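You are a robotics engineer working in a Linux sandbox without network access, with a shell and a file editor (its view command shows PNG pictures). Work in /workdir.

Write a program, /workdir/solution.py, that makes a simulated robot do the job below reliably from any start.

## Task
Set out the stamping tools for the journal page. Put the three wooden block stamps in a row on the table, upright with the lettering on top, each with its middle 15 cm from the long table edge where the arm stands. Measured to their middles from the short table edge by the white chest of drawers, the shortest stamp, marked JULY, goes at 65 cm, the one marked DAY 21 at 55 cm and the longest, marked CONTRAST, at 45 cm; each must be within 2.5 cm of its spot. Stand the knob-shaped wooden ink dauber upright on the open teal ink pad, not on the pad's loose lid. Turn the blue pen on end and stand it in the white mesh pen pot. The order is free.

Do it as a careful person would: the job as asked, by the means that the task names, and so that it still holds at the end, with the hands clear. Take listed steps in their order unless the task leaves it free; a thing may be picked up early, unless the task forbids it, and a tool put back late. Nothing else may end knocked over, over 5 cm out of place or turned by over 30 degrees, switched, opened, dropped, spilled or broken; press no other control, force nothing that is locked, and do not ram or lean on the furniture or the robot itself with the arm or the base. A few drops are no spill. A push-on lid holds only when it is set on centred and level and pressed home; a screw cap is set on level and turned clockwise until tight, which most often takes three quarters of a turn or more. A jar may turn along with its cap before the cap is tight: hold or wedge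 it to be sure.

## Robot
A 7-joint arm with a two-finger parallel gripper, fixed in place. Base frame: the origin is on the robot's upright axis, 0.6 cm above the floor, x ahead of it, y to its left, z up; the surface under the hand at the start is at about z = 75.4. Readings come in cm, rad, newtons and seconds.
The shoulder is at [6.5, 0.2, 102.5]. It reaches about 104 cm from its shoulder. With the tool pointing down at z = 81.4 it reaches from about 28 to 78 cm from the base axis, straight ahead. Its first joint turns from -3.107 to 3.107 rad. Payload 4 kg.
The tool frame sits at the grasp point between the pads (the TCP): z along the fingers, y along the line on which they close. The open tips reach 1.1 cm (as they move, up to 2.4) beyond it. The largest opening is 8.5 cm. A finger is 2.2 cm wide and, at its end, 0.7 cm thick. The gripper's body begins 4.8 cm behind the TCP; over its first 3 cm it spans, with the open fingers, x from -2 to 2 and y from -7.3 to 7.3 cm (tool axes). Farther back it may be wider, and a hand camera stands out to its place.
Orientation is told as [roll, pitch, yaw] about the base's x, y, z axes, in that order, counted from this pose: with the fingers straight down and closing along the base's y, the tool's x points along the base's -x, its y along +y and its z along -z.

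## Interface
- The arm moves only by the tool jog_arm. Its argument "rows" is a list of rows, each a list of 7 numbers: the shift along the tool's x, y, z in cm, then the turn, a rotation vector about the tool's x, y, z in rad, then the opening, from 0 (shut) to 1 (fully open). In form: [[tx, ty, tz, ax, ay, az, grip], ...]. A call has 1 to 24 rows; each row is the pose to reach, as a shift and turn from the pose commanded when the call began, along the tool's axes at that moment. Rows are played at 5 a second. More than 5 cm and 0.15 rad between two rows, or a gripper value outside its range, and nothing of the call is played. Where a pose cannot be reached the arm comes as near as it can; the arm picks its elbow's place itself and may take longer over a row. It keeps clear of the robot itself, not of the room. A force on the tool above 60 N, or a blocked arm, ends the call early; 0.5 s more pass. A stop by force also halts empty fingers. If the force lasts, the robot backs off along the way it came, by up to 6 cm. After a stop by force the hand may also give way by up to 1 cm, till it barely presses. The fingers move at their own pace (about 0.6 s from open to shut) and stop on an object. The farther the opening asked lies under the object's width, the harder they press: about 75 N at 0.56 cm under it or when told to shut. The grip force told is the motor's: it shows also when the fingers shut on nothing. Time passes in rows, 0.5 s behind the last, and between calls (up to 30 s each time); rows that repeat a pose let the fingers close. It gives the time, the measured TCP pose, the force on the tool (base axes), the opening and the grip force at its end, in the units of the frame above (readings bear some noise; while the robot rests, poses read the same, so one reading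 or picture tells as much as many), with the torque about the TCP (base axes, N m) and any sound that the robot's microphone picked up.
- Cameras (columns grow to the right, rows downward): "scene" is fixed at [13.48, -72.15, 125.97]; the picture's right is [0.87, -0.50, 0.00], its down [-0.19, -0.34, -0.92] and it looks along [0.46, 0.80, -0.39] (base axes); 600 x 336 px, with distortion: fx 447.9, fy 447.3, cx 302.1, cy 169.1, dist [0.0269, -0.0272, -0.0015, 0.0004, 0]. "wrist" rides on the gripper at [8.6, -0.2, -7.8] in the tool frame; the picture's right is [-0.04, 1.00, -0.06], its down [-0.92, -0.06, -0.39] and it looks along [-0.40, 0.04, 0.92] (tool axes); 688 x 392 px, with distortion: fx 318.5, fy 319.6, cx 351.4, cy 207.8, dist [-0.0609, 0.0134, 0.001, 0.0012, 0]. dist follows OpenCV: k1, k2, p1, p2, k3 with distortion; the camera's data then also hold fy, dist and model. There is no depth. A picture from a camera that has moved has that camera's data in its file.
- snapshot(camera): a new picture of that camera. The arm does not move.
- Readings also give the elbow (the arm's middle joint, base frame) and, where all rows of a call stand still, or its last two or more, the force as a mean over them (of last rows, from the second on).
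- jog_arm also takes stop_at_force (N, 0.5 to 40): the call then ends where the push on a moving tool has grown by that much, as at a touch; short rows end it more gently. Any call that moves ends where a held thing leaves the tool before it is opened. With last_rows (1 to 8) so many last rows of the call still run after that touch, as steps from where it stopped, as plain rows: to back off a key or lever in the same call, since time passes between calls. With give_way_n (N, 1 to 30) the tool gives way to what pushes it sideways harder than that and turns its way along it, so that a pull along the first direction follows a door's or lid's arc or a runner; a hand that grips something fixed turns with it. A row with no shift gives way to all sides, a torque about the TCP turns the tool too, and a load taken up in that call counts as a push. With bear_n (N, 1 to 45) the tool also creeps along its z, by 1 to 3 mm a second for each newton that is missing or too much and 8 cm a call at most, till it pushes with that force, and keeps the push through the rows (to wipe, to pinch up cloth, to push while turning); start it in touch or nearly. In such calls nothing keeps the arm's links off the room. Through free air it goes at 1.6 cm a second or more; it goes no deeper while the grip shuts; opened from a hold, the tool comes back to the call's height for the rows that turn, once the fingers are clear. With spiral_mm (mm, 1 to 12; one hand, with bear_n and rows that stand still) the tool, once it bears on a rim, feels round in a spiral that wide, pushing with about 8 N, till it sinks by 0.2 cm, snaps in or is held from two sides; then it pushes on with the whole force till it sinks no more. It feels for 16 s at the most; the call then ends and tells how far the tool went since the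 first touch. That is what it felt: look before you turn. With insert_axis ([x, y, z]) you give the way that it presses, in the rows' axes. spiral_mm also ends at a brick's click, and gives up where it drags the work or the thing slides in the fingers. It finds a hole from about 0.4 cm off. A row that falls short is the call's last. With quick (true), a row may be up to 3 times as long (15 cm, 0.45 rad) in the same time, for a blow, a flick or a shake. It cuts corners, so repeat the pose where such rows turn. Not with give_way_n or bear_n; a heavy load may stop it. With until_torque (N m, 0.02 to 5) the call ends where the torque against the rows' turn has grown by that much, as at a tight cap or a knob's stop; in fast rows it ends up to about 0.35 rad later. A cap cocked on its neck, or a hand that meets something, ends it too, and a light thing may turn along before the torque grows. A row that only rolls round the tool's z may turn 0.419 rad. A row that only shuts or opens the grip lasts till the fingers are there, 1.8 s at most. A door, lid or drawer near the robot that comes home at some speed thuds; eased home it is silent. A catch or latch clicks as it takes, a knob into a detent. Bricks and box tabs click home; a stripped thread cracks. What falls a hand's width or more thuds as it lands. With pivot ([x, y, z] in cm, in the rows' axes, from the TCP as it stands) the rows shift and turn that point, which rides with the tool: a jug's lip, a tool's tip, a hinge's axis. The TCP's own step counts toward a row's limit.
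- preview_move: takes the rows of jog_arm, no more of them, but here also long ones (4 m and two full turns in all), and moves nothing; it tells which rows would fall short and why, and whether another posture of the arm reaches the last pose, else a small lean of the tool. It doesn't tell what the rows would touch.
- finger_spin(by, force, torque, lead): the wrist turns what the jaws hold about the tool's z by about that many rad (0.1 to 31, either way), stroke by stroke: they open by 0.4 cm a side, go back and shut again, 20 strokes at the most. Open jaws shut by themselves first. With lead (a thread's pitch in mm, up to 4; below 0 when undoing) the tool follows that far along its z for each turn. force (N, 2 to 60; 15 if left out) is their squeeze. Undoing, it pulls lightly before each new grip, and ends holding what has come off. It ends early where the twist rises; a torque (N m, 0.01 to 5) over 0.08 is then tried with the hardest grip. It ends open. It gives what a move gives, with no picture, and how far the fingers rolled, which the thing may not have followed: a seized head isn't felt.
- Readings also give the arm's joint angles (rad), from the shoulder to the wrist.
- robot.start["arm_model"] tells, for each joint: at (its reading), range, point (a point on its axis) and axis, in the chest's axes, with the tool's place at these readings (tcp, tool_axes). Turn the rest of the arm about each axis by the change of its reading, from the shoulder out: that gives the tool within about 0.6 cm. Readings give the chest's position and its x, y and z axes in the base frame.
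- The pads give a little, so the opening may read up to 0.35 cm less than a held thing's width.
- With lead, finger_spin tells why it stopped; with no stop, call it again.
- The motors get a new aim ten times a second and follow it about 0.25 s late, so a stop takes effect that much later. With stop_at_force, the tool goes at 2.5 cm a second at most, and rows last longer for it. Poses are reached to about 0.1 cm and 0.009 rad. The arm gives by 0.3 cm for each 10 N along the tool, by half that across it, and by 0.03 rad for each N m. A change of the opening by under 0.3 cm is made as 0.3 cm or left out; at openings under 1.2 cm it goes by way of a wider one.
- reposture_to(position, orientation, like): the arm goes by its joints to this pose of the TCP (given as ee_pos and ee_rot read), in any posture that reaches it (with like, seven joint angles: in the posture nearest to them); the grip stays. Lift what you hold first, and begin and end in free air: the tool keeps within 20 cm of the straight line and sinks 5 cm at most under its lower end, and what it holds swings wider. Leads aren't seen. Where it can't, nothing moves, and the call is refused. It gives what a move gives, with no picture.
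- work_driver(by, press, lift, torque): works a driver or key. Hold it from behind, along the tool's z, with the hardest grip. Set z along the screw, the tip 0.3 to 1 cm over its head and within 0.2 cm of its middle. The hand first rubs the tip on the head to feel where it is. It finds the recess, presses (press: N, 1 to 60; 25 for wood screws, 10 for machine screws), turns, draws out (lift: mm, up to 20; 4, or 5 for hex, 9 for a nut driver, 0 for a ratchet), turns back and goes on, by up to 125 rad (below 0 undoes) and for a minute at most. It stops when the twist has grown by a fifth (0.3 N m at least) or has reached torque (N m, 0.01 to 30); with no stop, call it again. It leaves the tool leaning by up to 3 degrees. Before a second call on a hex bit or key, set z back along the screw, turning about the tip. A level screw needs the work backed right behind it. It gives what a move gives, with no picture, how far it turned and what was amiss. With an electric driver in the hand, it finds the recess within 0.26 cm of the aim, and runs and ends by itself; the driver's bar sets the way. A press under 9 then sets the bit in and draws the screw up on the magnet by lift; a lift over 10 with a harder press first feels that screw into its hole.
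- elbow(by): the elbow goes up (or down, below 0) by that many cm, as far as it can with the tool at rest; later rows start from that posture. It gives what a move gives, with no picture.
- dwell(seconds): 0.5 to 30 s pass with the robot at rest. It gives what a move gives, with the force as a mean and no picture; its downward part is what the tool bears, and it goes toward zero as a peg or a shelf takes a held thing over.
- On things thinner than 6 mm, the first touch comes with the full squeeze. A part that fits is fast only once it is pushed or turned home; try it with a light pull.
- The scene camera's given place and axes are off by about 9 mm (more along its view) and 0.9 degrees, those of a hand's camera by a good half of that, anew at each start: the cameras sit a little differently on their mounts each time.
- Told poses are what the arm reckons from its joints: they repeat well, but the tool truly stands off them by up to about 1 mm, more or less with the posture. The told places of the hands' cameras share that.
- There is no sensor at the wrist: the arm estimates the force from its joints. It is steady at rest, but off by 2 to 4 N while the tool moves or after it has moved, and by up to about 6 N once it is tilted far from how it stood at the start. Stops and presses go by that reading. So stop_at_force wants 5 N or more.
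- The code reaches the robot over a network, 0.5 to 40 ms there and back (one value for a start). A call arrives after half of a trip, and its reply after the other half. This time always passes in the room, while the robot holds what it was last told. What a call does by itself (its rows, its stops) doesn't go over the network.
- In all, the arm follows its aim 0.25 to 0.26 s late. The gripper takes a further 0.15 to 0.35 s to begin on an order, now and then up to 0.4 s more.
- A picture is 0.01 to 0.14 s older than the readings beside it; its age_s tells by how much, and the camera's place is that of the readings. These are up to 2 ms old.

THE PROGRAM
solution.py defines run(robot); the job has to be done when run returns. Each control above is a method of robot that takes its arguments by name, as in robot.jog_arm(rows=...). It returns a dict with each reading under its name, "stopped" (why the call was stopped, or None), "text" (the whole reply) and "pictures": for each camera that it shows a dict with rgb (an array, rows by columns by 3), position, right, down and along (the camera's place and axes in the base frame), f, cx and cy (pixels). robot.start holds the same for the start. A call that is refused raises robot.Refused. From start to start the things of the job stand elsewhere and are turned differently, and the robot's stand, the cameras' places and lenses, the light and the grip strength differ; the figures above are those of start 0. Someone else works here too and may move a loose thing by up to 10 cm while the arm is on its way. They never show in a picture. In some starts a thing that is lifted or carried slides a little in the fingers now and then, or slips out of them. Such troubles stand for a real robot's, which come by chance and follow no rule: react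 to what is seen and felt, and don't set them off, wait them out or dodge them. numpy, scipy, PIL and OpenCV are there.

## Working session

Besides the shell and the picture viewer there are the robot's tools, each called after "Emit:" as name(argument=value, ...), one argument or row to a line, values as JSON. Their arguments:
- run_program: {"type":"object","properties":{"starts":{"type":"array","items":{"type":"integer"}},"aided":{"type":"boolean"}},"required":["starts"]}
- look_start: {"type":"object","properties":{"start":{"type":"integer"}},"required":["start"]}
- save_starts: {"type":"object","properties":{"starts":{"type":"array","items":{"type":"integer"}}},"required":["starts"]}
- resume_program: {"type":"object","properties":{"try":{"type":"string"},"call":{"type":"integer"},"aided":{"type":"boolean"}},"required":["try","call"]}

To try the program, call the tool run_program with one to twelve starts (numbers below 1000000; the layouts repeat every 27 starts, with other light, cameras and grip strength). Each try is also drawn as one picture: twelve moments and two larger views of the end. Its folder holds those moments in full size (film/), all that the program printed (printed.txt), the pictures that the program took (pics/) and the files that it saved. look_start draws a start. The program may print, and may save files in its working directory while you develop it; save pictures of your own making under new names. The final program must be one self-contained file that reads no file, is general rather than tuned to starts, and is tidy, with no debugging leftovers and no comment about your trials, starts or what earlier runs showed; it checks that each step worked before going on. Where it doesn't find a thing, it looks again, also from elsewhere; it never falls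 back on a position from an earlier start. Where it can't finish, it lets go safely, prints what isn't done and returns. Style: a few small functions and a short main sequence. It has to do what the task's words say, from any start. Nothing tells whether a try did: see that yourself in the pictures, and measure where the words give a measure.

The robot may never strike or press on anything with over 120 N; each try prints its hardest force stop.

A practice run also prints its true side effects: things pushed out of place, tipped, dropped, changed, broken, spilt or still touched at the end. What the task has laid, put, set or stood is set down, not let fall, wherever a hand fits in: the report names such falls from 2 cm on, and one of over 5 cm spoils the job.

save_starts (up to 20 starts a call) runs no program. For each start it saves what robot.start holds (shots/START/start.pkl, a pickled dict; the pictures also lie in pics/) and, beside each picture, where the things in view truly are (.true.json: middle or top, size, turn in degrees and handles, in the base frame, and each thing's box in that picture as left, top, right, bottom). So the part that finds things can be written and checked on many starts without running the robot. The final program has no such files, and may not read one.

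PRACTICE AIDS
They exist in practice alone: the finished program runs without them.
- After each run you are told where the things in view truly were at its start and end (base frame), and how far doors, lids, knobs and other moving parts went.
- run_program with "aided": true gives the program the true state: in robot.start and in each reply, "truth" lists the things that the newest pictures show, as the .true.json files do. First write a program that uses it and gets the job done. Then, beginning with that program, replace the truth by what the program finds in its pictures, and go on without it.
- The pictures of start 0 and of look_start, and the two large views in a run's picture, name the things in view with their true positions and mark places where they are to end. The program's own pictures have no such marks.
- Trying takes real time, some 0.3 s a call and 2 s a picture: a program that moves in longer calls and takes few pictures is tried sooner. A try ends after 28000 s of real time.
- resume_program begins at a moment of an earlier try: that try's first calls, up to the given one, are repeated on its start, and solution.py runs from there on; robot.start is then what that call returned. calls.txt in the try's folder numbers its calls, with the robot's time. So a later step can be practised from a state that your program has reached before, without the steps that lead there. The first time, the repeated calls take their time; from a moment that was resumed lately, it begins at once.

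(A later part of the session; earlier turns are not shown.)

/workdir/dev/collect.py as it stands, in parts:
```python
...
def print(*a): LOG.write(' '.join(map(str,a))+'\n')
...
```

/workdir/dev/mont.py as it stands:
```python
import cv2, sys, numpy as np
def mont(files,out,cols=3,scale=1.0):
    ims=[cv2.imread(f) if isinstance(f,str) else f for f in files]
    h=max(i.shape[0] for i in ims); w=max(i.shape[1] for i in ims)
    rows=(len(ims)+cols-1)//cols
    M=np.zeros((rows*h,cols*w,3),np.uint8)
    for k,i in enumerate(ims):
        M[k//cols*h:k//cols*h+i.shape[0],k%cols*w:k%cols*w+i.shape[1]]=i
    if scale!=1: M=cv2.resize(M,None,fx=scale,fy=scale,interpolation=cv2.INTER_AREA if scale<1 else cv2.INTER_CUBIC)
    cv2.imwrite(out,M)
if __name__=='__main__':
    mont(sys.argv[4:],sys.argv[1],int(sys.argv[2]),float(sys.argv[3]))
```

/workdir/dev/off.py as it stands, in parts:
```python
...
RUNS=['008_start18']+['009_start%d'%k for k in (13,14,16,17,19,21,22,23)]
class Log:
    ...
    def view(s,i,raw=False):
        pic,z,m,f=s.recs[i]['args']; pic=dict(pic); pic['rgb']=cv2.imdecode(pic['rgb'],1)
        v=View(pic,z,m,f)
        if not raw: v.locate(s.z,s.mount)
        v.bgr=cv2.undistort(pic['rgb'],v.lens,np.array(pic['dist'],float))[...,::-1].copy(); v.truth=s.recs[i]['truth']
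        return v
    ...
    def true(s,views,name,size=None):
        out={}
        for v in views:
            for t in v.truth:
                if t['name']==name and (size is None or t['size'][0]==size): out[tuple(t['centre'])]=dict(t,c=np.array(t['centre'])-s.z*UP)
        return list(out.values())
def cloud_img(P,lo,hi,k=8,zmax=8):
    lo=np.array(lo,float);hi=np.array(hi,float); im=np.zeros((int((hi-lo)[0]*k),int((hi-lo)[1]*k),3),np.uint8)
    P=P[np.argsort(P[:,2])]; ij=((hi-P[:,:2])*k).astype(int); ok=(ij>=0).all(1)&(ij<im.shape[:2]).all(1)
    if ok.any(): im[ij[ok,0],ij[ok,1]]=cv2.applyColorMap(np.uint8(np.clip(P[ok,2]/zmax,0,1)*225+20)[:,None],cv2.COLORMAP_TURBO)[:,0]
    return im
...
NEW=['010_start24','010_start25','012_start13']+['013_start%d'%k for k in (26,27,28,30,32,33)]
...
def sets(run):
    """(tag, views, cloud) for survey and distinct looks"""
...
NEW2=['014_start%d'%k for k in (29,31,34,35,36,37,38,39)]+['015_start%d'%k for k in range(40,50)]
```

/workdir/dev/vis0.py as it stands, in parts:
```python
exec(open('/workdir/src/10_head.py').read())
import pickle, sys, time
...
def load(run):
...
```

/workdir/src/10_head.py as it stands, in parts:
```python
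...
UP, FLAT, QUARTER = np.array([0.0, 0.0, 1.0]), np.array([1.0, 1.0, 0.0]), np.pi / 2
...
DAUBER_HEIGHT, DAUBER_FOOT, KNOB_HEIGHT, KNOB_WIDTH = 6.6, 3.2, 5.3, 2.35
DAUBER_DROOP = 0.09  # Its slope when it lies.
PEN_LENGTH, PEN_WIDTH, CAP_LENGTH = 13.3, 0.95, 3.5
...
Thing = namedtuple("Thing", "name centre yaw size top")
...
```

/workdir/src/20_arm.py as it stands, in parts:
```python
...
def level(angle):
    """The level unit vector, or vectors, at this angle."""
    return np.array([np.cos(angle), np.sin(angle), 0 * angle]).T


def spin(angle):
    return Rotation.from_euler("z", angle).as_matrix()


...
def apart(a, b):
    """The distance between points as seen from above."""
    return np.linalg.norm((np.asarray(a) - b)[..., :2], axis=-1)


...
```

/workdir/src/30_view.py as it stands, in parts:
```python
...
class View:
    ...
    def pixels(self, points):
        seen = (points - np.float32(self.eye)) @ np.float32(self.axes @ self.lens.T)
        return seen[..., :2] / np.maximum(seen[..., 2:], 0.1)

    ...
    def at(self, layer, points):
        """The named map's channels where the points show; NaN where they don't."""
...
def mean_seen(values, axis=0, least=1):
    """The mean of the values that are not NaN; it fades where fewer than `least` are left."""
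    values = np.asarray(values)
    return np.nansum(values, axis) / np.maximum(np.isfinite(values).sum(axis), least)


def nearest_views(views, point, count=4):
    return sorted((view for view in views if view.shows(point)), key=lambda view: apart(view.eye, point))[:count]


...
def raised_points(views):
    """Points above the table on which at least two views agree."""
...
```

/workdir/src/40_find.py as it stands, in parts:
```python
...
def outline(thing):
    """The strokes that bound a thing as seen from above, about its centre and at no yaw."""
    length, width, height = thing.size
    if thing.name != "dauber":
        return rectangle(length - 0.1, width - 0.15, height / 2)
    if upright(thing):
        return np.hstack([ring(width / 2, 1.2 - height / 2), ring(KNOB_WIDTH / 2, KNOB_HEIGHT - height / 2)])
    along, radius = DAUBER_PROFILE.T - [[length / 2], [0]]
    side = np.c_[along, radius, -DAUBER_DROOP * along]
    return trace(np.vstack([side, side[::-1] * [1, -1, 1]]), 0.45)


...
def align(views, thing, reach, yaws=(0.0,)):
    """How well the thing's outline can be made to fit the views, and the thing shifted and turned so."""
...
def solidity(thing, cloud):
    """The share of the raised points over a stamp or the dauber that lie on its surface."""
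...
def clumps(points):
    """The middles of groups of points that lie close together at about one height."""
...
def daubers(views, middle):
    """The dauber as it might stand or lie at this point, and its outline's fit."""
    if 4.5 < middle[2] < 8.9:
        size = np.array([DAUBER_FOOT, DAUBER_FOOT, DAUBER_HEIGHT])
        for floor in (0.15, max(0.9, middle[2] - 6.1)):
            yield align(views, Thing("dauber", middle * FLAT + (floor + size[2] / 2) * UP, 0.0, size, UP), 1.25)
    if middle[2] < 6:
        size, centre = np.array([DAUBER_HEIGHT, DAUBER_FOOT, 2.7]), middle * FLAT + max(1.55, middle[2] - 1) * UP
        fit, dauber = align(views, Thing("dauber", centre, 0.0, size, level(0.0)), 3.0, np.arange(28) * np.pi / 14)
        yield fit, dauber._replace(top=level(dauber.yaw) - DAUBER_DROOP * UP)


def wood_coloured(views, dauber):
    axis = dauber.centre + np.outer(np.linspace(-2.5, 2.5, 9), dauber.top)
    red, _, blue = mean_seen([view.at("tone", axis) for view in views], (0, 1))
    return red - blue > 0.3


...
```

```bash
cd /workdir && grep -E "TRUE ink dauber|dauber\]" runs/017_start22/notes.txt | cut -c1-160| head; grep -E "TRUE ink dauber" runs/009_start22/notes.txt | tail -4; cd dev; export OMP_NUM_THREADS=1 OPENCV_FOR_THREADS_NUM=1; cat > t22.py <<'E'
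from off import *
ims=[]
def show(vs,c,P):
    for m in clumps(c):
        if apart(m,P)<4:
            near=nearest_views(vs,m)
            print('clump',m)
            for fit,d in daubers(near,m): print('   ',d.centre,d.top,'fit %.2f sol %.2f'%(fit,solidity(d,c)),wood_coloured(near,d))
    v=nearest_views(vs,P)[0]; x,y=np.int32(v.pixels(P)); ims.extend([cv2.resize(v.bgr[max(0,y-70):y+70,x-70:x+70],None,fx=3,fy=3),cloud_img(c,P[:2]-7,P[:2]+7,30,6)])
P=np.array([59.5,16.8,2.8])
for L,tag,vs,c in sets('009_start22'):
    T=L.true(vs,'ink dauber')
    if T and apart(T[-1]['c'],P)<1 and nearest_views(vs,P) and apart(nearest_views(vs,P)[0].eye,P)<15: print(tag,T[-1]); show(vs,c,P)
L=Log('017_start22'); vs=[L.view(i) for i in range(31)]; vs=sorted(vs,key=lambda v:apart(v.eye,P))[:9]; show(vs,raised_points(vs),P)
mont(ims,'/tmp/a.png',4)
E
python t22.py
```

```text
        TRUE ink dauber 3.2 59.5 16.8 77.9 141.0 71
        TRUE ink dauber 3.2 59.1 18.7 78.1 115.0 67
        TRUE ink dauber 3.2 59.1 18.1 78.0 124.0 75
        TRUE ink dauber 3.2 59.2 16.7 77.9 121.0 72
        TRUE ink dauber 3.2 59.1 16.6 77.9 119.0 72
clump [59.57 19.04  3.96]
    [59.22 16.98  3.  ] [ 0.25  0.97 -0.09] fit 0.43 sol 0.42 True
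clump [59.1  14.8   3.16]
    [59.43 17.04  2.76] [ 0.04  1.   -0.09] fit 0.42 sol 0.33 True
```

View /tmp/a.png

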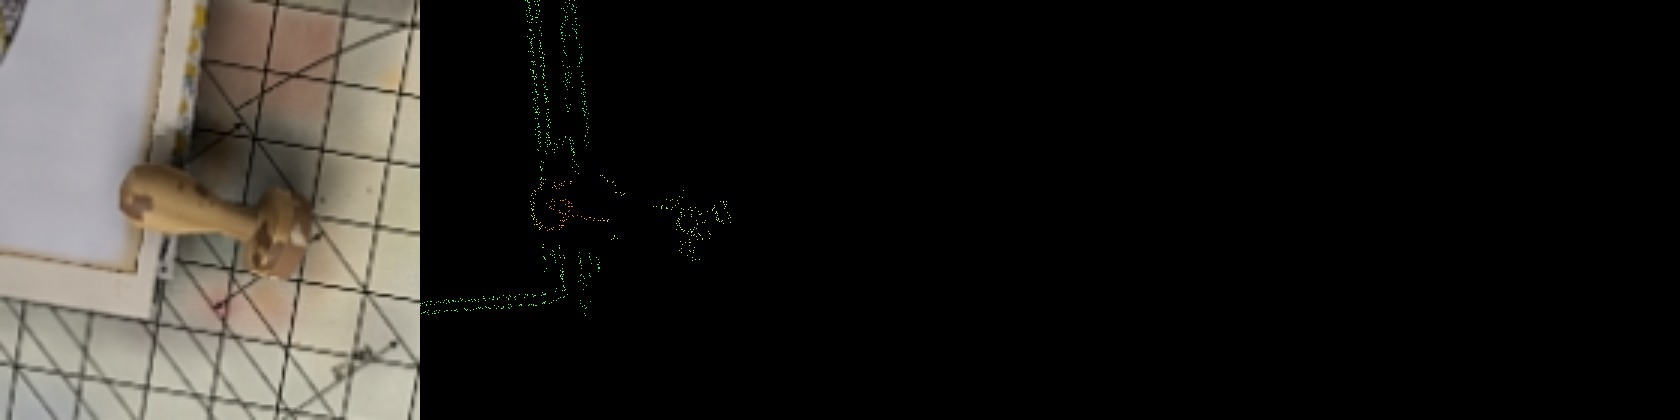

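```bash
cd /workdir && cp -r src dev/src_backup_015 && python - <<'E'
p='src/40_find.py'; s=open(p).read()
s=s.replace('''    side = np.c_[along, radius, -DAUBER_DROOP * along]
''','''    side = np.c_[along * apart(thing.top, 0), radius, along * thing.top[2]]
''')
s=s.replace('''        fit, dauber = align(views, Thing("dauber", centre, 0.0, size, level(0.0)), 3.0, np.arange(28) * np.pi / 14)
        yield fit, dauber._replace(top=level(dauber.yaw) - DAUBER_DROOP * UP)
''','''        _, lying = align(views, Thing("dauber", centre, 0.0, size, level(0.0)), 3.0, np.arange(28) * np.pi / 14)
        for slope in DAUBER_SLOPES:
            fit, dauber = align(views, lying._replace(top=np.array([np.cos(slope), 0, np.sin(slope)])), 0.5)
            yield fit, dauber._replace(top=spin(dauber.yaw) @ dauber.top)
''')
open(p,'w').write(s)
p='src/10_head.py'; s=open(p).read()
s=s.replace('''DAUBER_DROOP = 0.09  # Its slope when it lies.''','''DAUBER_SLOPES = (-0.09, -0.35, 0.15, 0.38)  # When it lies flat, or with an end propped up.''')
open(p,'w').write(s)
E
cd dev; export OMP_NUM_THREADS=1 OPENCV_FOR_THREADS_NUM=1; python t22.py; grep -E "TRUE ink dauber|dauber\]|<dauber" ../runs/016_start16/notes.txt | grep -v SURVEY | cut -c1-190| head -12
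```

```text
clump [59.57 19.04  3.96]
    [59.44 17.11  2.48] [ 0.18  0.98 -0.09] fit 0.45 sol 0.25 True
    [59.43 17.18  2.44] [ 0.27  0.9  -0.34] fit 0.40 sol 0.21 True
    [59.38 16.92  2.6 ] [0.12 0.98 0.15] fit 0.55 sol 0.59 True
    [59.4  16.92  2.68] [0.12 0.92 0.37] fit 0.54 sol 0.81 True
clump [59.1  14.8   3.16]
    [59.43 17.11  2.48] [ 0.17  0.98 -0.09] fit 0.45 sol 0.25 True
    [59.42 17.18  2.36] [ 0.27  0.9  -0.34] fit 0.40 sol 0.21 True
    [59.37 16.92  2.64] [0.12 0.98 0.15] fit 0.55 sol 0.59 True
    [59.39 16.92  2.68] [0.12 0.92 0.37] fit 0.54 sol 0.80 True
        TRUE ink dauber 3.2 77.1 6.0 77.2 -92.0 95
LOOK v118:123 cpu13 [ [76.81  6.08  1.91] dauber] -> <dauber c[76.82  6.05  1.75] y3.36 h2.7 top[-0.98 -0.21 -0.09]> 
PLAN_MOVE v128:128 cpu2  -> [([73.82  5.4   2.73] h0.21 l1.20) ([64.28 -4.68  6.39] h1.10 l-0.46) 2.35 5.35 <dauber c[63.71 -5.79  3.42] y-2.04 h6.8 top[-0.  0.  1.]>] 
        TRUE ink dauber 3.2 63.5 -6.1 82.1 41.0 2
        TRUE ink dauber 3.2 63.5 -6.1 80.3 41.0 2
        TRUE ink dauber 3.2 63.6 -6.1 79.1 41.0 2
        TRUE ink dauber 3.2 63.6 -6.1 79.1 41.0 1
        TRUE ink dauber 3.2 63.7 -6.2 79.1 41.0 0
LOOK v130:135 cpu11 [ [63.71 -5.79  3.42] dauber] -> <dauber c[63.58 -6.17  3.49] y0.12 h6.6 top[0. 0. 1.]> 
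PLAN_MOVE v140:140 cpu3  -> [([63.03 -6.11  6.5 ] h-0.11 l0.50) ([83.99 13.07  7.96] h0.17 l0.50) 2.35 5.35 <dauber c[84.53 13.16  4.95] y0.39 h6.6 top[-0. -0.  1.]>] 
        TRUE ink dauber 3.2 63.7 -6.2 79.1 41.0 1
        TRUE ink dauber 3.2 84.5 13.2 82.4 57.0 1
```

```bash
cd /workdir/dev; export OMP_NUM_THREADS=1 OPENCV_FOR_THREADS_NUM=1; cat > daubdata.py <<'E'
from off import *
runs=(RUNS+NEW+NEW2+['016_start16','017_start22'])[int(sys.argv[1])::2]; out=[]
for run in runs:
    for L,tag,vs,cloud in sets(run):
        for m in clumps(cloud):
            near=nearest_views(vs,m)
            if len(near)>1 and apart(near[0].eye,m)<0.55*near[0].eye[2]:
                T=L.true(near,'ink dauber')
                for fit,d in daubers(near,m):
                    t=min(T,key=lambda t:apart(t['c'],d.centre),default=None)
                    axis=d.centre+np.outer(np.linspace(-2.5,2.5,9),d.top)
                    tone=mean_seen([v.at('tone',axis) for v in near])
                    out.append(dict(run=run,tag=tag,c=d.centre,top=d.top,fit=fit,sol=solidity(d,cloud),tone=tone,true=t and (t['c'],t['tilt'])))
    print(run,len(out),flush=True)
pickle.dump(out,open('/workdir/dev/daub%s.pkl'%sys.argv[1],'wb'))
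E
(python daubdata.py 0 > /tmp/l0.txt 2>&1 & python daubdata.py 1 > /tmp/l1.txt 2>&1; wait); tail -n 1 /tmp/l0.txt /tmp/l1.txt
```

```text
Still running in the background as job /tmp/bash_jobs.1000/1470b8a51db7 (pid 8239).
```

```bash
for i in $(seq 57); do pgrep -f "python daubdata" >/dev/null || break; sleep 10; done; tail -n 1 /tmp/l0.txt /tmp/l1.txt; ls /workdir/dev/daub*.pkl
```

```text
==> /tmp/l0.txt <==
015_start46 10526

==> /tmp/l1.txt <==
015_start45 10692ls: cannot access '/workdir/dev/daub*.pkl': No such file or directory
```

```bash
cd /workdir/dev; for i in $(seq 50); do [ -f daub0.pkl -a -f daub1.pkl ] && break; sleep 10; done; cat > daubtest.py <<'E'
from off import *
D=[d for k in '01' for d in pickle.load(open(f'daub{k}.pkl','rb'))]
for d in D:
    d['up']=d['top'][2]>0.7; t=d['tone'].mean(0); d['rb']=t[0]-t[2]; d['rg']=t[0]-t[1]; d['minrb']=np.sort(d['tone'][:,0]-d['tone'][:,2])[1]
    d['conf']=d['fit']*(d['sol']**0.5/0.23 if d['up'] else d['sol']/0.32)
    d['near']=bool(d['true']) and apart(d['true'][0],d['c'])<2.5
    d['ok']=d['near'] and (d['true'][1]<30)==d['up']
def best(ds):
    o={}
    for d in sorted(ds,key=lambda d:d['conf']): o[d['run'],d['tag']]=d
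    return sorted(o.values(),key=lambda d:d['conf'])
def pr(d): print('  ',d['run'],d['tag'],d['c'],d['top'],'conf %.2f fit %.2f sol %.2f rb %.2f rg %.2f minrb %.2f'%(d['conf'],d['fit'],d['sol'],d['rb'],d['rg'],d['minrb']),d['near'] and d['true'][1])
for up in (True,False):
    P=best([d for d in D if d['up']==up and d['ok']]); N=best([d for d in D if d['up']==up and not d['ok'] and d['rb']>0.3])
    print('up',up,'pos',len(P),'minrb',np.sort([d['minrb'] for d in P])[:5],'rb',np.sort([d['rb'] for d in P])[:5]); [pr(d) for d in P[:5 if up else 12]]; print(' neg'); [pr(d) for d in N[-(4 if up else 12):]]
E
python daubtest.py
```

```text
up True pos 147 minrb [0.36 0.38 0.39 0.42 0.46] rb [0.4  0.4  0.42 0.43 0.48]
   013_start33 dauber95 [ 49.11 -29.39   3.49] [0. 0. 1.] conf 1.44 fit 0.37 sol 0.79 rb 0.43 rg 0.12 minrb 0.42 0
   016_start16 dauber130 [63.58 -6.17  3.49] [0. 0. 1.] conf 1.52 fit 0.38 sol 0.84 rb 0.68 rg 0.26 minrb 0.65 0
   008_start18 pad [76.46 13.71  3.69] [0. 0. 1.] conf 1.52 fit 0.38 sol 0.84 rb 0.79 rg 0.34 minrb 0.76 0
   013_start28 DAY 2143 [58.13 39.64  3.69] [0. 0. 1.] conf 1.57 fit 0.39 sol 0.86 rb 0.66 rg 0.27 minrb 0.62 0
   009_start21 pad [70.93 27.9   3.88] [0. 0. 1.] conf 1.59 fit 0.41 sol 0.79 rb 0.57 rg 0.26 minrb 0.55 0
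 neg
   015_start44 CONTRAST62 [ 27.42 -30.68   4.03] [0. 0. 1.] conf 0.54 fit 0.21 sol 0.36 rb 0.32 rg 0.11 minrb 0.31 False
   012_start13 CONTRAST76 [ 33.51 -23.87   5.43] [0. 0. 1.] conf 0.61 fit 0.29 sol 0.23 rb 0.39 rg 0.24 minrb 0.38 False
   015_start40 CONTRAST62 [ 33.56 -23.94   6.25] [0. 0. 1.] conf 0.73 fit 0.31 sol 0.30 rb 0.34 rg 0.16 minrb 0.33 False
   014_start37 CONTRAST69 [ 29.26 -23.18   5.37] [0. 0. 1.] conf 0.79 fit 0.29 sol 0.40 rb 0.33 rg 0.19 minrb 0.32 False
up False pos 19 minrb [0.38 0.4  0.4  0.41 0.42] rb [0.44 0.45 0.46 0.46 0.49]
   012_start13 JULY45 [41.5  31.51  2.29] [-0.57 -0.81  0.15] conf 0.58 fit 0.44 sol 0.42 rb 0.61 rg 0.32 minrb 0.46 95
   012_start13 CONTRAST62 [41.05 31.49  1.19] [-0.35 -0.86  0.37] conf 0.60 fit 0.40 sol 0.47 rb 0.59 rg 0.31 minrb 0.46 95
   013_start26 dauber79 [57.82  4.47  1.99] [-0.87 -0.49 -0.09] conf 1.14 fit 0.65 sol 0.56 rb 0.44 rg 0.23 minrb 0.38 95
   009_start17 lying [43.51 15.71  1.75] [-0.7   0.7   0.15] conf 1.16 fit 0.54 sol 0.68 rb 0.52 rg 0.21 minrb 0.44 95
   016_start16 survey [76.89  6.03  2.27] [-0.97 -0.19  0.15] conf 1.18 fit 0.54 sol 0.70 rb 0.64 rg 0.25 minrb 0.60 95
   016_start16 pad123 [76.86  5.97  1.83] [-0.98 -0.17 -0.09] conf 1.24 fit 0.65 sol 0.61 rb 0.60 rg 0.24 minrb 0.53 95
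   016_start16 dauber118 [76.93  5.98  1.67] [-0.98 -0.16  0.15] conf 1.24 fit 0.52 sol 0.76 rb 0.65 rg 0.25 minrb 0.60 95
   009_start16 onpad [80.62  6.24  1.43] [-0.86 -0.49 -0.09] conf 1.25 fit 0.59 sol 0.68 rb 0.60 rg 0.24 minrb 0.54 95
   017_start22 survey [59.4  16.92  2.71] [0.12 0.92 0.37] conf 1.38 fit 0.54 sol 0.82 rb 0.58 rg 0.22 minrb 0.57 71
   016_start16 CONTRAST106 [76.88  6.05  1.35] [-0.98 -0.17 -0.09] conf 1.38 fit 0.47 sol 0.93 rb 0.67 rg 0.26 minrb 0.62 95
   009_start14 lying [57.92  7.1   2.04] [-0.82  0.56 -0.09] conf 1.40 fit 0.61 sol 0.74 rb 0.51 rg 0.18 minrb 0.49 95
   013_start27 dauber105 [57.15 13.03  2.98] [-0.89 -0.27  0.37] conf 1.52 fit 0.55 sol 0.88 rb 0.46 rg 0.24 minrb 0.41 95
 neg
   012_start13 dauber93 [82.79  4.65  1.63] [-0.93 -0.34  0.15] conf 0.97 fit 0.51 sol 0.61 rb 0.47 rg 0.27 minrb 0.34 False
   010_start25 pen150 [36.98 -6.    2.03] [ 0.3  -0.95 -0.09] conf 0.99 fit 0.49 sol 0.65 rb 0.42 rg 0.23 minrb 0.41 False
   013_start26 dauber67 [38.22  0.13  2.11] [ 0.17  0.98 -0.09] conf 1.01 fit 0.50 sol 0.65 rb 0.38 rg 0.20 minrb 0.23 False
   015_start40 dauber67 [35.71 15.81  1.47] [ 0.43 -0.89  0.15] conf 1.03 fit 0.45 sol 0.72 rb 0.45 rg 0.21 minrb 0.28 False
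   013_start27 dauber122 [40.05 18.15  2.31] [ 0.09  0.99 -0.09] conf 1.04 fit 0.52 sol 0.64 rb 0.41 rg 0.18 minrb 0.36 False
   008_start18 pad [ 74.04 -14.18   1.91] [-0.08 -0.99 -0.09] conf 1.07 fit 0.51 sol 0.67 rb 0.57 rg 0.27 minrb 0.56 False
   009_start21 end [40.98 19.83  1.19] [-0.77 -0.63 -0.09] conf 1.07 fit 0.60 sol 0.57 rb 0.64 rg 0.42 minrb 0.27 False
   015_start47 pot108 [39.74 -8.25  1.79] [-0.02  1.   -0.09] conf 1.09 fit 0.48 sol 0.74 rb 0.39 rg 0.17 minrb 0.37 False
   010_start25 JULY42 [73.43 -8.05  1.99] [-0.11 -0.93 -0.34] conf 1.12 fit 0.58 sol 0.62 rb 0.40 rg 0.23 minrb 0.39 False
   009_start22 pad [ 71.67 -14.47   1.63] [-0.03  1.   -0.09] conf 1.13 fit 0.49 sol 0.73 rb 0.52 rg 0.16 minrb 0.47 False
   009_start19 pad [78.81 -2.08  1.95] [ 0.13  0.93 -0.34] conf 1.22 fit 0.52 sol 0.75 rb 0.33 rg 0.08 minrb 0.30 False
   014_start31 dauber67 [38.74  2.79  2.35] [ 0.03  1.   -0.09] conf 1.28 fit 0.53 sol 0.77 rb 0.42 rg 0.12 minrb 0.12 False
```

```bash
cd /workdir/dev; cat >> daubtest.py <<'E'
print('=====')
for k in (0,0.3,0.5):
    for d in D:
        if not d['up']: d['conf']=d['fit']*d['sol']/0.32*(1-k*abs(d['top'][2]+0.09))
    P=best([d for d in D if not d['up'] and d['ok']])
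    print(k,[('%.2f'%d['conf'],int(round(np.degrees(np.arccos(d['top'][2]))-d['true'][1]))) for d in P])
for d in D:
    if (d['run'],d['tag'])==('013_start27','dauber105') and d['ok']: pr(d); print(d['true'])
E
python daubtest.py | sed -n '/=====/,$p' | head -24
```

```text
=====
0 [('0.58', -14), ('0.60', -27), ('1.14', 0), ('1.16', -14), ('1.18', -14), ('1.24', 0), ('1.24', -14), ('1.25', 0), ('1.38', -3), ('1.38', 0), ('1.40', 0), ('1.52', -27), ('1.54', 0), ('1.69', 0), ('1.76', 0), ('1.77', 0), ('1.83', 0), ('1.87', 0), ('1.89', 0)]
0.3 [('0.54', -14), ('0.59', 0), ('1.09', 0), ('1.10', 0), ('1.14', 0), ('1.19', -3), ('1.21', 0), ('1.24', 0), ('1.25', 0), ('1.31', -27), ('1.38', 0), ('1.40', 0), ('1.54', 0), ('1.69', 0), ('1.76', 0), ('1.77', 0), ('1.83', 0), ('1.87', 0), ('1.89', 0)]
0.5 [('0.51', -14), ('0.59', 0), ('1.06', -3), ('1.09', 0), ('1.10', 0), ('1.14', 0), ('1.17', -27), ('1.21', 0), ('1.24', 0), ('1.25', 0), ('1.38', 0), ('1.40', 0), ('1.54', 0), ('1.69', 0), ('1.76', 0), ('1.77', 0), ('1.83', 0), ('1.87', 0), ('1.89', 0)]
   013_start27 dauber105 [57.04 13.5   2.38] [-0.97 -0.22 -0.09] conf 0.49 fit 0.35 sol 0.45 rb 0.49 rg 0.22 minrb 0.42 95
(array([57.1 , 13.  ,  1.65]), 95)
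   013_start27 dauber105 [57.17 13.66  2.86] [-0.91 -0.24 -0.34] conf 0.27 fit 0.41 sol 0.24 rb 0.46 rg 0.20 minrb 0.39 95
(array([57.1 , 13.  ,  1.65]), 95)
   013_start27 dauber105 [56.91 13.76  2.86] [-0.97 -0.21  0.15] conf 0.48 fit 0.29 sol 0.60 rb 0.34 rg 0.14 minrb 0.12 95
(array([57.1 , 13.  ,  1.65]), 95)
   013_start27 dauber105 [57.15 13.03  2.98] [-0.89 -0.27  0.37] conf 1.17 fit 0.55 sol 0.88 rb 0.46 rg 0.24 minrb 0.41 95
(array([57.1 , 13.  ,  1.65]), 95)
```

```bash
cd /workdir; grep -E "TRUE ink dauber|dauber\]|<dauber" runs/013_start27/notes.txt | grep -v SURVEY | cut -c1-170| head -20; cd dev; export OMP_NUM_THREADS=1 OPENCV_FOR_THREADS_NUM=1; sed -n '1,9p' t22.py > t27.py; cat >> t27.py <<'E'
P=np.array([57.1,13,1.65]); L=Log('013_start27'); vs=[L.view(i) for i in range(105,110)]; show(vs,raised_points(vs),P)
for v in vs[:2]: x,y=np.int32(v.pixels(P)); ims.append(cv2.resize(v.bgr[max(0,y-70):y+70,x-70:x+70],None,fx=3,fy=3))
mont(ims,'/tmp/a.png',4)
E
python t27.py
```

```text
        TRUE ink dauber 3.2 59.2 14.1 79.0 38.0 0
LOOK v93:98 cpu10 [ [59.26 14.19  3.81] dauber] -> <dauber c[59.27 14.18  3.6 ] y-0.14 h6.6 top[0. 0. 1.]> 
PLAN_MOVE v103:103 cpu1  -> [([58.69 14.03  6.58] h0.26 l0.55) ([87.28 16.55  7.93] h0.20 l0.55) 2.35 5.35 <dauber c[87.87 16.67  4.95] y-0.20 h6.6 top[0. 0. 1.]>] 
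        TRUE ink dauber 3.2 59.3 14.1 79.0 38.0 0
        TRUE ink dauber 3.2 57.1 13.0 77.1 119.0 95
LOOK v105:110 cpu12 [ [66.32 15.08  1.  ] dauber] -> <dauber c[56.97 12.97  1.82] y3.46 h2.7 top[-0.95 -0.31 -0.09]> 
LOOK v110:115 cpu11 [ [56.97 12.97  1.82] dauber] -> <dauber c[57.03 13.04  1.71] y3.44 h2.7 top[-0.96 -0.29 -0.09]> 
PLAN_MOVE v120:120 cpu1  -> [([54.33 12.22  3.23] h0.29 l0.80) ([42.72 31.95  6.1 ] h-0.45 l-0.86) 2.35 5.35 <dauber c[41.12 32.72  3.42] y-3.59 h6.8 top[ 0. -0.  1.]>] 
        TRUE ink dauber 3.2 57.1 13.0 77.1 117.0 95
        TRUE ink dauber 3.2 41.1 32.8 81.8 0.0 0
        TRUE ink dauber 3.2 41.0 32.7 80.2 0.0 0
        TRUE ink dauber 3.2 41.1 32.8 78.7 0.0 0
LOOK v122:127 cpu8 [ [41.12 32.72  3.42] dauber] -> <dauber c[41.06 32.84  3.49] y-0.08 h6.6 top[0. 0. 1.]> 
PLAN_MOVE v132:132 cpu1  -> [([41.04 32.24  6.47] h1.55 l0.55) ([87.3  16.52  7.93] h0.20 l0.55) 2.35 5.35 <dauber c[87.88 16.64  4.95] y-1.43 h6.6 top[ 0. -0.  1.]>] 
        TRUE ink dauber 3.2 74.7 25.9 81.8 -55.0 1
        TRUE ink dauber 3.2 87.8 16.6 82.2 -77.0 1
        TRUE ink dauber 3.2 87.8 16.6 82.3 -77.0 1
        TRUE ink dauber 3.2 87.9 16.6 81.3 -77.0 1
        TRUE ink dauber 3.2 87.9 16.6 80.5 -77.0 0
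        TRUE ink dauber 3.2 87.9 16.7 80.5 -77.0 1
clump [60.   13.7   3.42]
    [57.04 13.5   2.38] [-0.97 -0.22 -0.09] fit 0.35 sol 0.45 True
    [57.17 13.66  2.86] [-0.91 -0.24 -0.34] fit 0.41 sol 0.24 True
    [56.91 13.76  2.86] [-0.97 -0.21  0.15] fit 0.29 sol 0.60 True
    [57.15 13.03  2.98] [-0.89 -0.27  0.37] fit 0.55 sol 0.88 True
```

View /tmp/a.png

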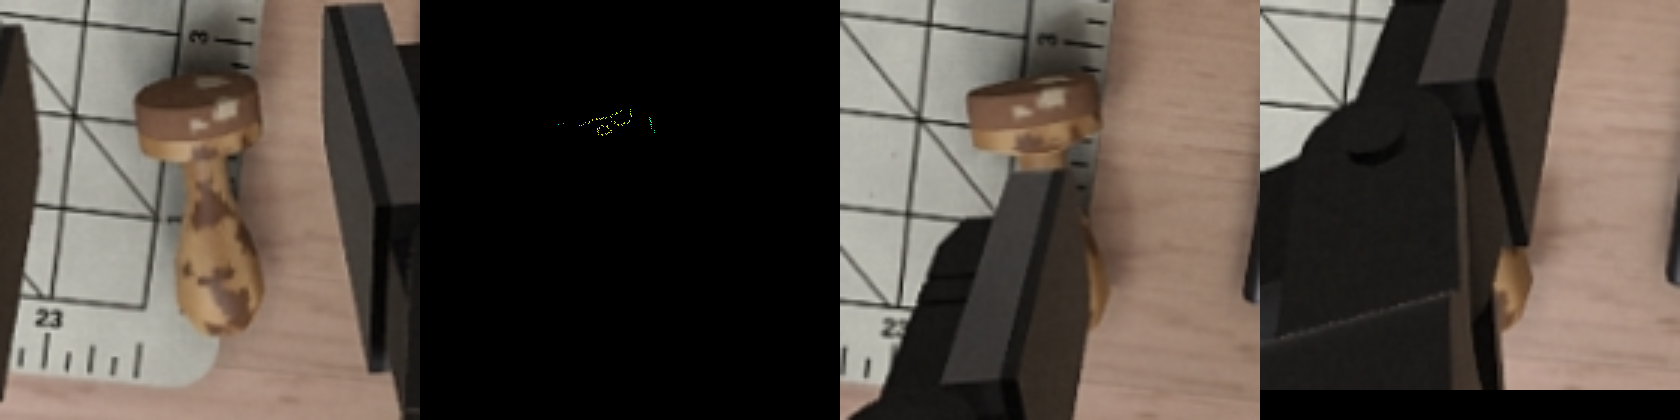

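```bash
cd /workdir && python - <<'E'
p='src/40_find.py'; s=open(p).read()
a=s.index('''        _, lying = align(views, Thing("dauber"'''); b=s.index('''def wood_coloured''')
s=s[:a]+'''        tops = [np.array([np.cos(slope), 0, np.sin(slope)]) for slope in DAUBER_SLOPES]
        _, lying = align(views, Thing("dauber", centre, 0.0, size, tops[0]), 3.0, np.arange(28) * np.pi / 14)
        for top in tops:
            fit, dauber = align(views, lying._replace(top=top), 0.5)
            yield fit * (1 - 0.35 * abs(top - tops[0])[2]), dauber._replace(top=spin(dauber.yaw) @ top)


'''+s[b:]
s=s.replace('''"""The dauber as it might stand or lie at this point, and its outline's fit."""''','''"""The dauber as it might stand or lie at this point, and its outline's fit, less for an unlikely slope."""''')
open(p,'w').write(s)
E
cd dev; export OMP_NUM_THREADS=1 OPENCV_FOR_THREADS_NUM=1; python t27.py; python t22.py
sed -i "s/^runs=.*; out=\[\]/runs=['012_start13','013_start26','009_start17','016_start16','009_start16','017_start22','009_start14','013_start27','013_start28','009_start13'][int(sys.argv[1])::2]; out=[]/" daubdata.py; (python daubdata.py 0 > /tmp/l0.txt 2>&1 & python daubdata.py 1 > /tmp/l1.txt 2>&1; wait); python daubtest.py | sed -n '/up False/,$p' | sed -n '/ neg/,$p' | head -16 | tail -9 | cut -c1-330
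```

```text
clump [60.   13.7   3.42]
    [56.96 12.96  1.78] [-0.95 -0.31 -0.09] fit 0.71 sol 0.90 True
    [57.09 13.06  1.34] [-0.9  -0.27 -0.34] fit 0.49 sol 0.66 True
    [57.   13.    2.38] [-0.94 -0.3   0.15] fit 0.54 sol 0.90 True
    [57.52 13.13  2.38] [-0.88 -0.29  0.37] fit 0.41 sol 0.39 True
clump [59.57 19.04  3.96]
    [59.28 17.06  3.2 ] [ 0.21  0.97 -0.09] fit 0.43 sol 0.54 True
    [59.22 17.21  3.48] [ 0.25  0.91 -0.34] fit 0.35 sol 0.51 True
    [59.38 16.92  2.6 ] [0.12 0.98 0.15] fit 0.50 sol 0.59 True
    [59.4  16.93  2.64] [0.12 0.92 0.37] fit 0.45 sol 0.79 True
clump [59.1  14.8   3.16]
    [59.43 17.11  2.48] [ 0.18  0.98 -0.09] fit 0.45 sol 0.25 True
    [59.45 17.24  2.28] [ 0.05  0.94 -0.34] fit 0.32 sol 0.14 True
    [59.37 16.99  2.56] [0.13 0.98 0.15] fit 0.49 sol 0.57 True
    [59.39 16.92  2.68] [0.12 0.92 0.37] fit 0.45 sol 0.81 True
   013_start27 JULY31 [77.52 -3.04  1.99] [ 0.04 -1.   -0.09] conf 0.89 fit 0.49 sol 0.58 rb 0.49 rg 0.18 minrb 0.46 False
   013_start27 DAY 2162 [52.26 30.23  1.87] [ 0.    1.   -0.09] conf 0.89 fit 0.43 sol 0.66 rb 0.35 rg 0.15 minrb 0.01 False
   012_start13 JULY31 [40.2  11.89  1.35] [ 0.8   0.6  -0.09] conf 0.91 fit 0.48 sol 0.61 rb 0.65 rg 0.50 minrb 0.38 False
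   013_start27 DAY 2143 [89.6   3.05  1.59] [-0.66 -0.75 -0.09] conf 0.92 fit 0.48 sol 0.61 rb 0.32 rg 0.12 minrb 0.30 False
   013_start27 dauber122 [39.73 18.1   2.39] [ 0.23  0.97 -0.09] conf 0.97 fit 0.54 sol 0.58 rb 0.39 rg 0.17 minrb 0.34 False
   013_start27 DAY 21172 [40.48 10.02  1.71] [ 0.1  -0.99 -0.09] conf 1.10 fit 0.41 sol 0.86 rb 0.42 rg 0.17 minrb 0.42 False
=====
0 [('0.57', -27), ('1.09', 0), ('1.14', 0), ('1.16', 0), ('1.17', -3), ('1.19', 0), ('1.24', 0), ('1.25', 0), ('1.46', 0), ('1.47', 0), ('1.49', 0), ('1.60', 0), ('1.77', 0), ('1.83', 0), ('1.87', 0), ('1.89', 0), ('1.99', 0)]
0.3 [('0.49', -27), ('1.01', -3), ('1.09', 0), ('1.14', 0), ('1.16', 0), ('1.19', 0), ('1.24', 0), ('1.25', 0), ('1.46', 0), ('1.47', 0), ('1.49', 0), ('1.60', 0), ('1.77', 0), ('1.83', 0), ('1.87', 0), ('1.89', 0), ('1.99', 0)]
```

```bash
cd /workdir && cat src/*.py dev/wrap.py > solution.py; python -c "import solution"; rm -f notes.txt
```

```text
(no output)
```

Emit:
resume_program(
  try="009_start22",
  call=249,
  aided=true,
)

```text
start 22: the program ran to its end; ended at 1725 s after 824 calls; force stops 0; side effects: dauber tipped; picture: runs/018_start22/film.png
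truly, at the start (base frame, cm): rubber stamp middle [70.6, -28.3, 76.3], turned -36.0 degrees; rubber stamp middle [70.6, -5.2, 76.3], turned -81.0 degrees; rubber stamp middle [71.7, -14.7, 76.3], turned -93.0 degrees; ink dauber middle [68.4, 9.1, 78.7], turned 105.0 degrees; teal ink pad middle [82.0, 4.8, 76.1], turned 179.0 degrees; fineliner pen middle [56.5, -8.0, 75.5], turned 97.0 degrees; pen pot middle [27.4, -49.3, 80.0], turned -37.0 degrees; fineliner pen middle [55.8, -4.4, 75.5], turned 92.0 degrees; chipboard tag middle [60.0, -20.6, 75.1], turned -108.0 degrees; pen cap middle [61.8, -7.3, 75.5], turned 97.0 degrees; pen cap middle [61.2, -4.2, 75.5], turned 92.0 degrees; chipboard tag middle [55.1, -30.1, 75.1], turned -92.0 degrees
truly, at the end (base frame, cm): rubber stamp middle [34.0, 7.5, 76.3], turned -86.0 degrees; rubber stamp middle [34.7, -2.5, 76.3], turned -87.0 degrees; rubber stamp middle [35.3, -12.5, 76.3], turned -86.0 degrees; ink dauber middle [59.5, 16.8, 77.9], turned 141.0 degrees; teal ink pad middle [82.0, 4.8, 76.1], turned 179.0 degrees; fineliner pen middle [27.4, -49.1, 81.7], turned -52.0 degrees; pen pot middle [27.4, -49.3, 80.0], turned -37.0 degrees; chipboard tag middle [55.1, -30.1, 75.1], turned -92.0 degrees; chipboard tag middle [60.0, -20.6, 75.1], turned -108.0 degrees; pen cap middle [27.5, -49.2, 87.1], turned -52.0 degrees; sheet music scrap middle [58.3, -40.1, 75.1], its own corners [[52.0, -35.7, 75.1], [52.5, -45.2, 75.1], [64.6, -44.3, 75.1], [64.0, -35.0, 75.1]], 100% lying open; fineliner pen middle [56.2, -6.6, 75.5], turned -90.0 degrees; pen cap middle [61.6, -6.6, 75.5], turned -90.0 degrees; blotted tag middle [63.1, -50.2, 75.1], turned -95.0 degrees
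truly, parts that move: white paint lid turns from 0 (shut) to 150 (open) degrees: -0 at the start, -0 to -0 on the way, -0 at the end; orange paint lid turns from 0 (shut) to 150 (open) degrees: -0 at the start, -0 to -0 on the way, -0 at the end; blue paint lid turns from 0 (shut) to 150 (open) degrees: 125 at the start, 125 to 125 on the way, 125 at the end; mint paint lid turns from 0 (shut) to 150 (open) degrees: -0 at the start, -0 to -0 on the way, -0 at the end; teal paint lid turns from 0 (shut) to 150 (open) degrees: -0 at the start, -0 to -0 on the way, -0 at the end; yellow paint lid turns from 0 (shut) to 150 (open) degrees: -0 at the start, -0 to -0 on the way, -0 at the end; heat tool switch turns from -12 (shut) to 12 (open) degrees: -12 at the start, -12 to -12 on the way, -12 at the end; pale blue paint lid turns from 0 (shut) to 150 (open) degrees: -0 at the start, -0 to -0 on the way, -0 at the end
CONTRAST: it was lost on the way; looking again
CONTRAST: it was lost on the way; looking again
dauber: it has moved; looking again
dauber: it has moved; looking again
dauber: it has moved; looking again
dauber: it has moved; looking again
dauber: it has moved; looking again
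dauber: it has moved; looking again
dauber: it has moved; looking again
dauber: it has moved; looking again
dauber: it has moved; looking again
dauber: it has moved; looking again
Not done: dauber, as it would not go to its place
```

```bash
cd /workdir; grep -E "dauber\]|<dauber|STILL_THERE" runs/018_start22/notes.txt | grep -v SURVEY | cut -c1-190| sed -n '10,22p'; grep -n "TRUE fineliner" runs/018_start22/notes.txt | head -12; n=$(grep -n "PLAN_MOVE.*<pen" runs/018_start22/notes.txt | head -1 | cut -d: -f1); sed -n "$n,$((n+14))p" runs/018_start22/notes.txt | cut -c1-180
```

```text
STILL_THERE v76:76 cpu0  -> True fit 0.70
STILL_THERE v87:87 cpu0  -> True fit 0.85
STILL_THERE v88:88 cpu0  -> True fit 0.83
STILL_THERE v94:94 cpu0  -> True fit 0.84
STILL_THERE v95:95 cpu0  -> True fit 0.71
STILL_THERE v101:101 cpu0  -> True fit 0.95
STILL_THERE v102:102 cpu0  -> True fit 0.94
LOOK v102:107 cpu14 [ [59.39 16.92  2.63] dauber] -> <dauber c[59.38 17.02  2.82] y1.45 h2.7 top[0.12 0.92 0.37]> 
PLAN_MOVE v112:112 cpu2  -> [([59.2  15.63  4.63] h1.45 l-0.55) ([ 48.74 -18.74   2.94] h-1.35 l0.64) 3.20 6.20 <dauber c[ 49.22 -20.88   3.57] y-1.35 h7.1 top[0. 0. 1.]>] 
STILL_THERE v113:113 cpu0  -> False fit 0.25
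LOOK v113:118 cpu14 [ [59.38 17.02  2.82] dauber] -> <dauber c[59.4  17.01  2.72] y1.45 h2.7 top[0.11 0.92 0.37]> 
PLAN_MOVE v123:123 cpu2  -> [([59.23 15.63  4.53] h1.45 l-0.55) ([ 48.74 -18.74   2.94] h-1.35 l0.64) 3.20 6.20 <dauber c[ 49.22 -20.88   3.57] y-1.35 h7.1 top[-0.  0.  1.]>] 
STILL_THERE v124:124 cpu0  -> False fit 0.21
6:        TRUE fineliner pen 1.0 27.4 -49.1 81.7 -52.0 0
8:        TRUE fineliner pen 1.0 55.8 -4.4 75.5 92.0 90
222:        TRUE fineliner pen 1.0 56.3 -4.9 75.5 92.0 90
225:        TRUE fineliner pen 1.0 56.2 -5.0 75.6 91.0 90
228:        TRUE fineliner pen 1.0 56.2 -4.9 75.5 91.0 90
231:        TRUE fineliner pen 1.0 56.2 -6.6 75.5 -90.0 90sed: -e expression #1, char 1: unknown command: ','
```

```bash
cd /workdir; sed -n '196,234p' runs/018_start22/notes.txt | cut -c1-150 | grep -v "ff0\.[01]"; cd dev; cat > t18.py <<'E'
from off import *
L=Log('018_start22'); ims=[]
for i,c in ((112,[59.38,17.02,2.82]),(123,[59.4,17.01,2.72])):
    v=L.view(i); d=Thing('dauber',np.array(c),1.45,np.array([6.6,3.2,2.7]),np.array([.12,.92,.37]))
    for p in v.pixels(outline(d)[0]@spin(d.yaw).T+d.centre): cv2.circle(v.bgr,tuple(np.int32(p)),2,(0,0,255),-1)
    ims.append(v.bgr)
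mont(ims,'/tmp/a.png',2)
E
python t18.py
```

```text
DELIVER v76:76 cpu0  -> False 
DELIVER v76:76 cpu0  -> False 
MOVE SETBACK it was lost on the way
    #283 jog t795.9 p[48.33, -18.25, 92.35] f[1.9, 1.9, 1.0] o6.98 ff0.2 j[-0.4, 0.3, 0.0, 2.1, -0.2, 0.4, 0.4] 
    #292 jog t804.0 p[46.68, -10.6, 92.47] f[0.3, 1.3, 0.2] o6.98 ff0.2 j[-0.1, 0.2, 0.2, 2.2, -0.1, 0.4, 0.1] 
LOOK v76:81 cpu10 [ [ 50.82 -11.96   1.  ] CONTRAST] -> <CONTRAST c[54.68 -7.93  1.08] y2.48 h2.4 top[-0. -0. -1.]> 
LOOK v81:86 cpu9 [ [54.68 -7.93  1.08] CONTRAST] -> <CONTRAST c[54.53 -8.15  1.18] y2.46 h2.4 top[-0. -0. -1.]> 
BARE_SPOT v86:86 cpu1 [ [54.53 -8.15  1.18]] -> [ 56.96 -10.33   0.  ] 
PLAN_MOVE v86:86 cpu2  -> [([55.33 -7.15  2.63] h0.89 l-0.55) ([56.31 -9.04  2.38] h-1.10 l1.02) 5.80 8.50 <CONTRAST c[ 56.96 -10.33   1.1 ] y-5.81 h2
STILL_THERE v87:87 cpu0  -> True fit 0.85
STILL_THERE v88:88 cpu0  -> True fit 0.83
    #318 jog t846.8 p[55.4, -6.94, 78.16] f[0.6, 0.9, 11.2] o5.83 ff29.9 j[0.1, 1.0, 0.0, 1.3, 0.4, 1.3, 0.6] 
        TRUE rubber stamp 5.8 54.5 -8.2 76.3 144.0 180
        TRUE fineliner pen 1.0 56.3 -4.9 75.5 92.0 90
    #319 jog t852.3 p[56.1, -8.88, 80.71] f[1.9, 3.8, 2.1] o5.83 ff29.8 j[0.7, 0.9, 0.7, 2.2, -0.8, -0.3, -0.3] 
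        TRUE rubber stamp 5.8 57.1 -9.9 78.8 45.0 104
        TRUE fineliner pen 1.0 56.2 -5.0 75.6 91.0 90
    #320 jog t853.9 p[56.32, -8.99, 80.37] f[2.4, 2.9, 2.0] o5.83 ff29.8 j[1.1, 1.5, 1.3, 2.0, -1.0, 0.4, -0.7] 
        TRUE rubber stamp 5.8 57.2 -10.6 78.8 27.0 90
        TRUE fineliner pen 1.0 56.2 -4.9 75.5 91.0 90
    #321 jog t855.4 p[56.26, -9.07, 79.31] f[0.5, 2.5, 6.0] o4.54 ff0.3 j[1.1, 1.5, 1.3, 2.0, -1.0, 0.3, -0.7] ['stopped in row 4: the force on the to
        TRUE rubber stamp 5.8 57.6 -10.3 76.2 32.0 90
        TRUE fineliner pen 1.0 56.2 -6.6 75.5 -90.0 90
DELIVER v88:88 cpu0  -> False 
DELIVER v88:88 cpu0  -> False 
```

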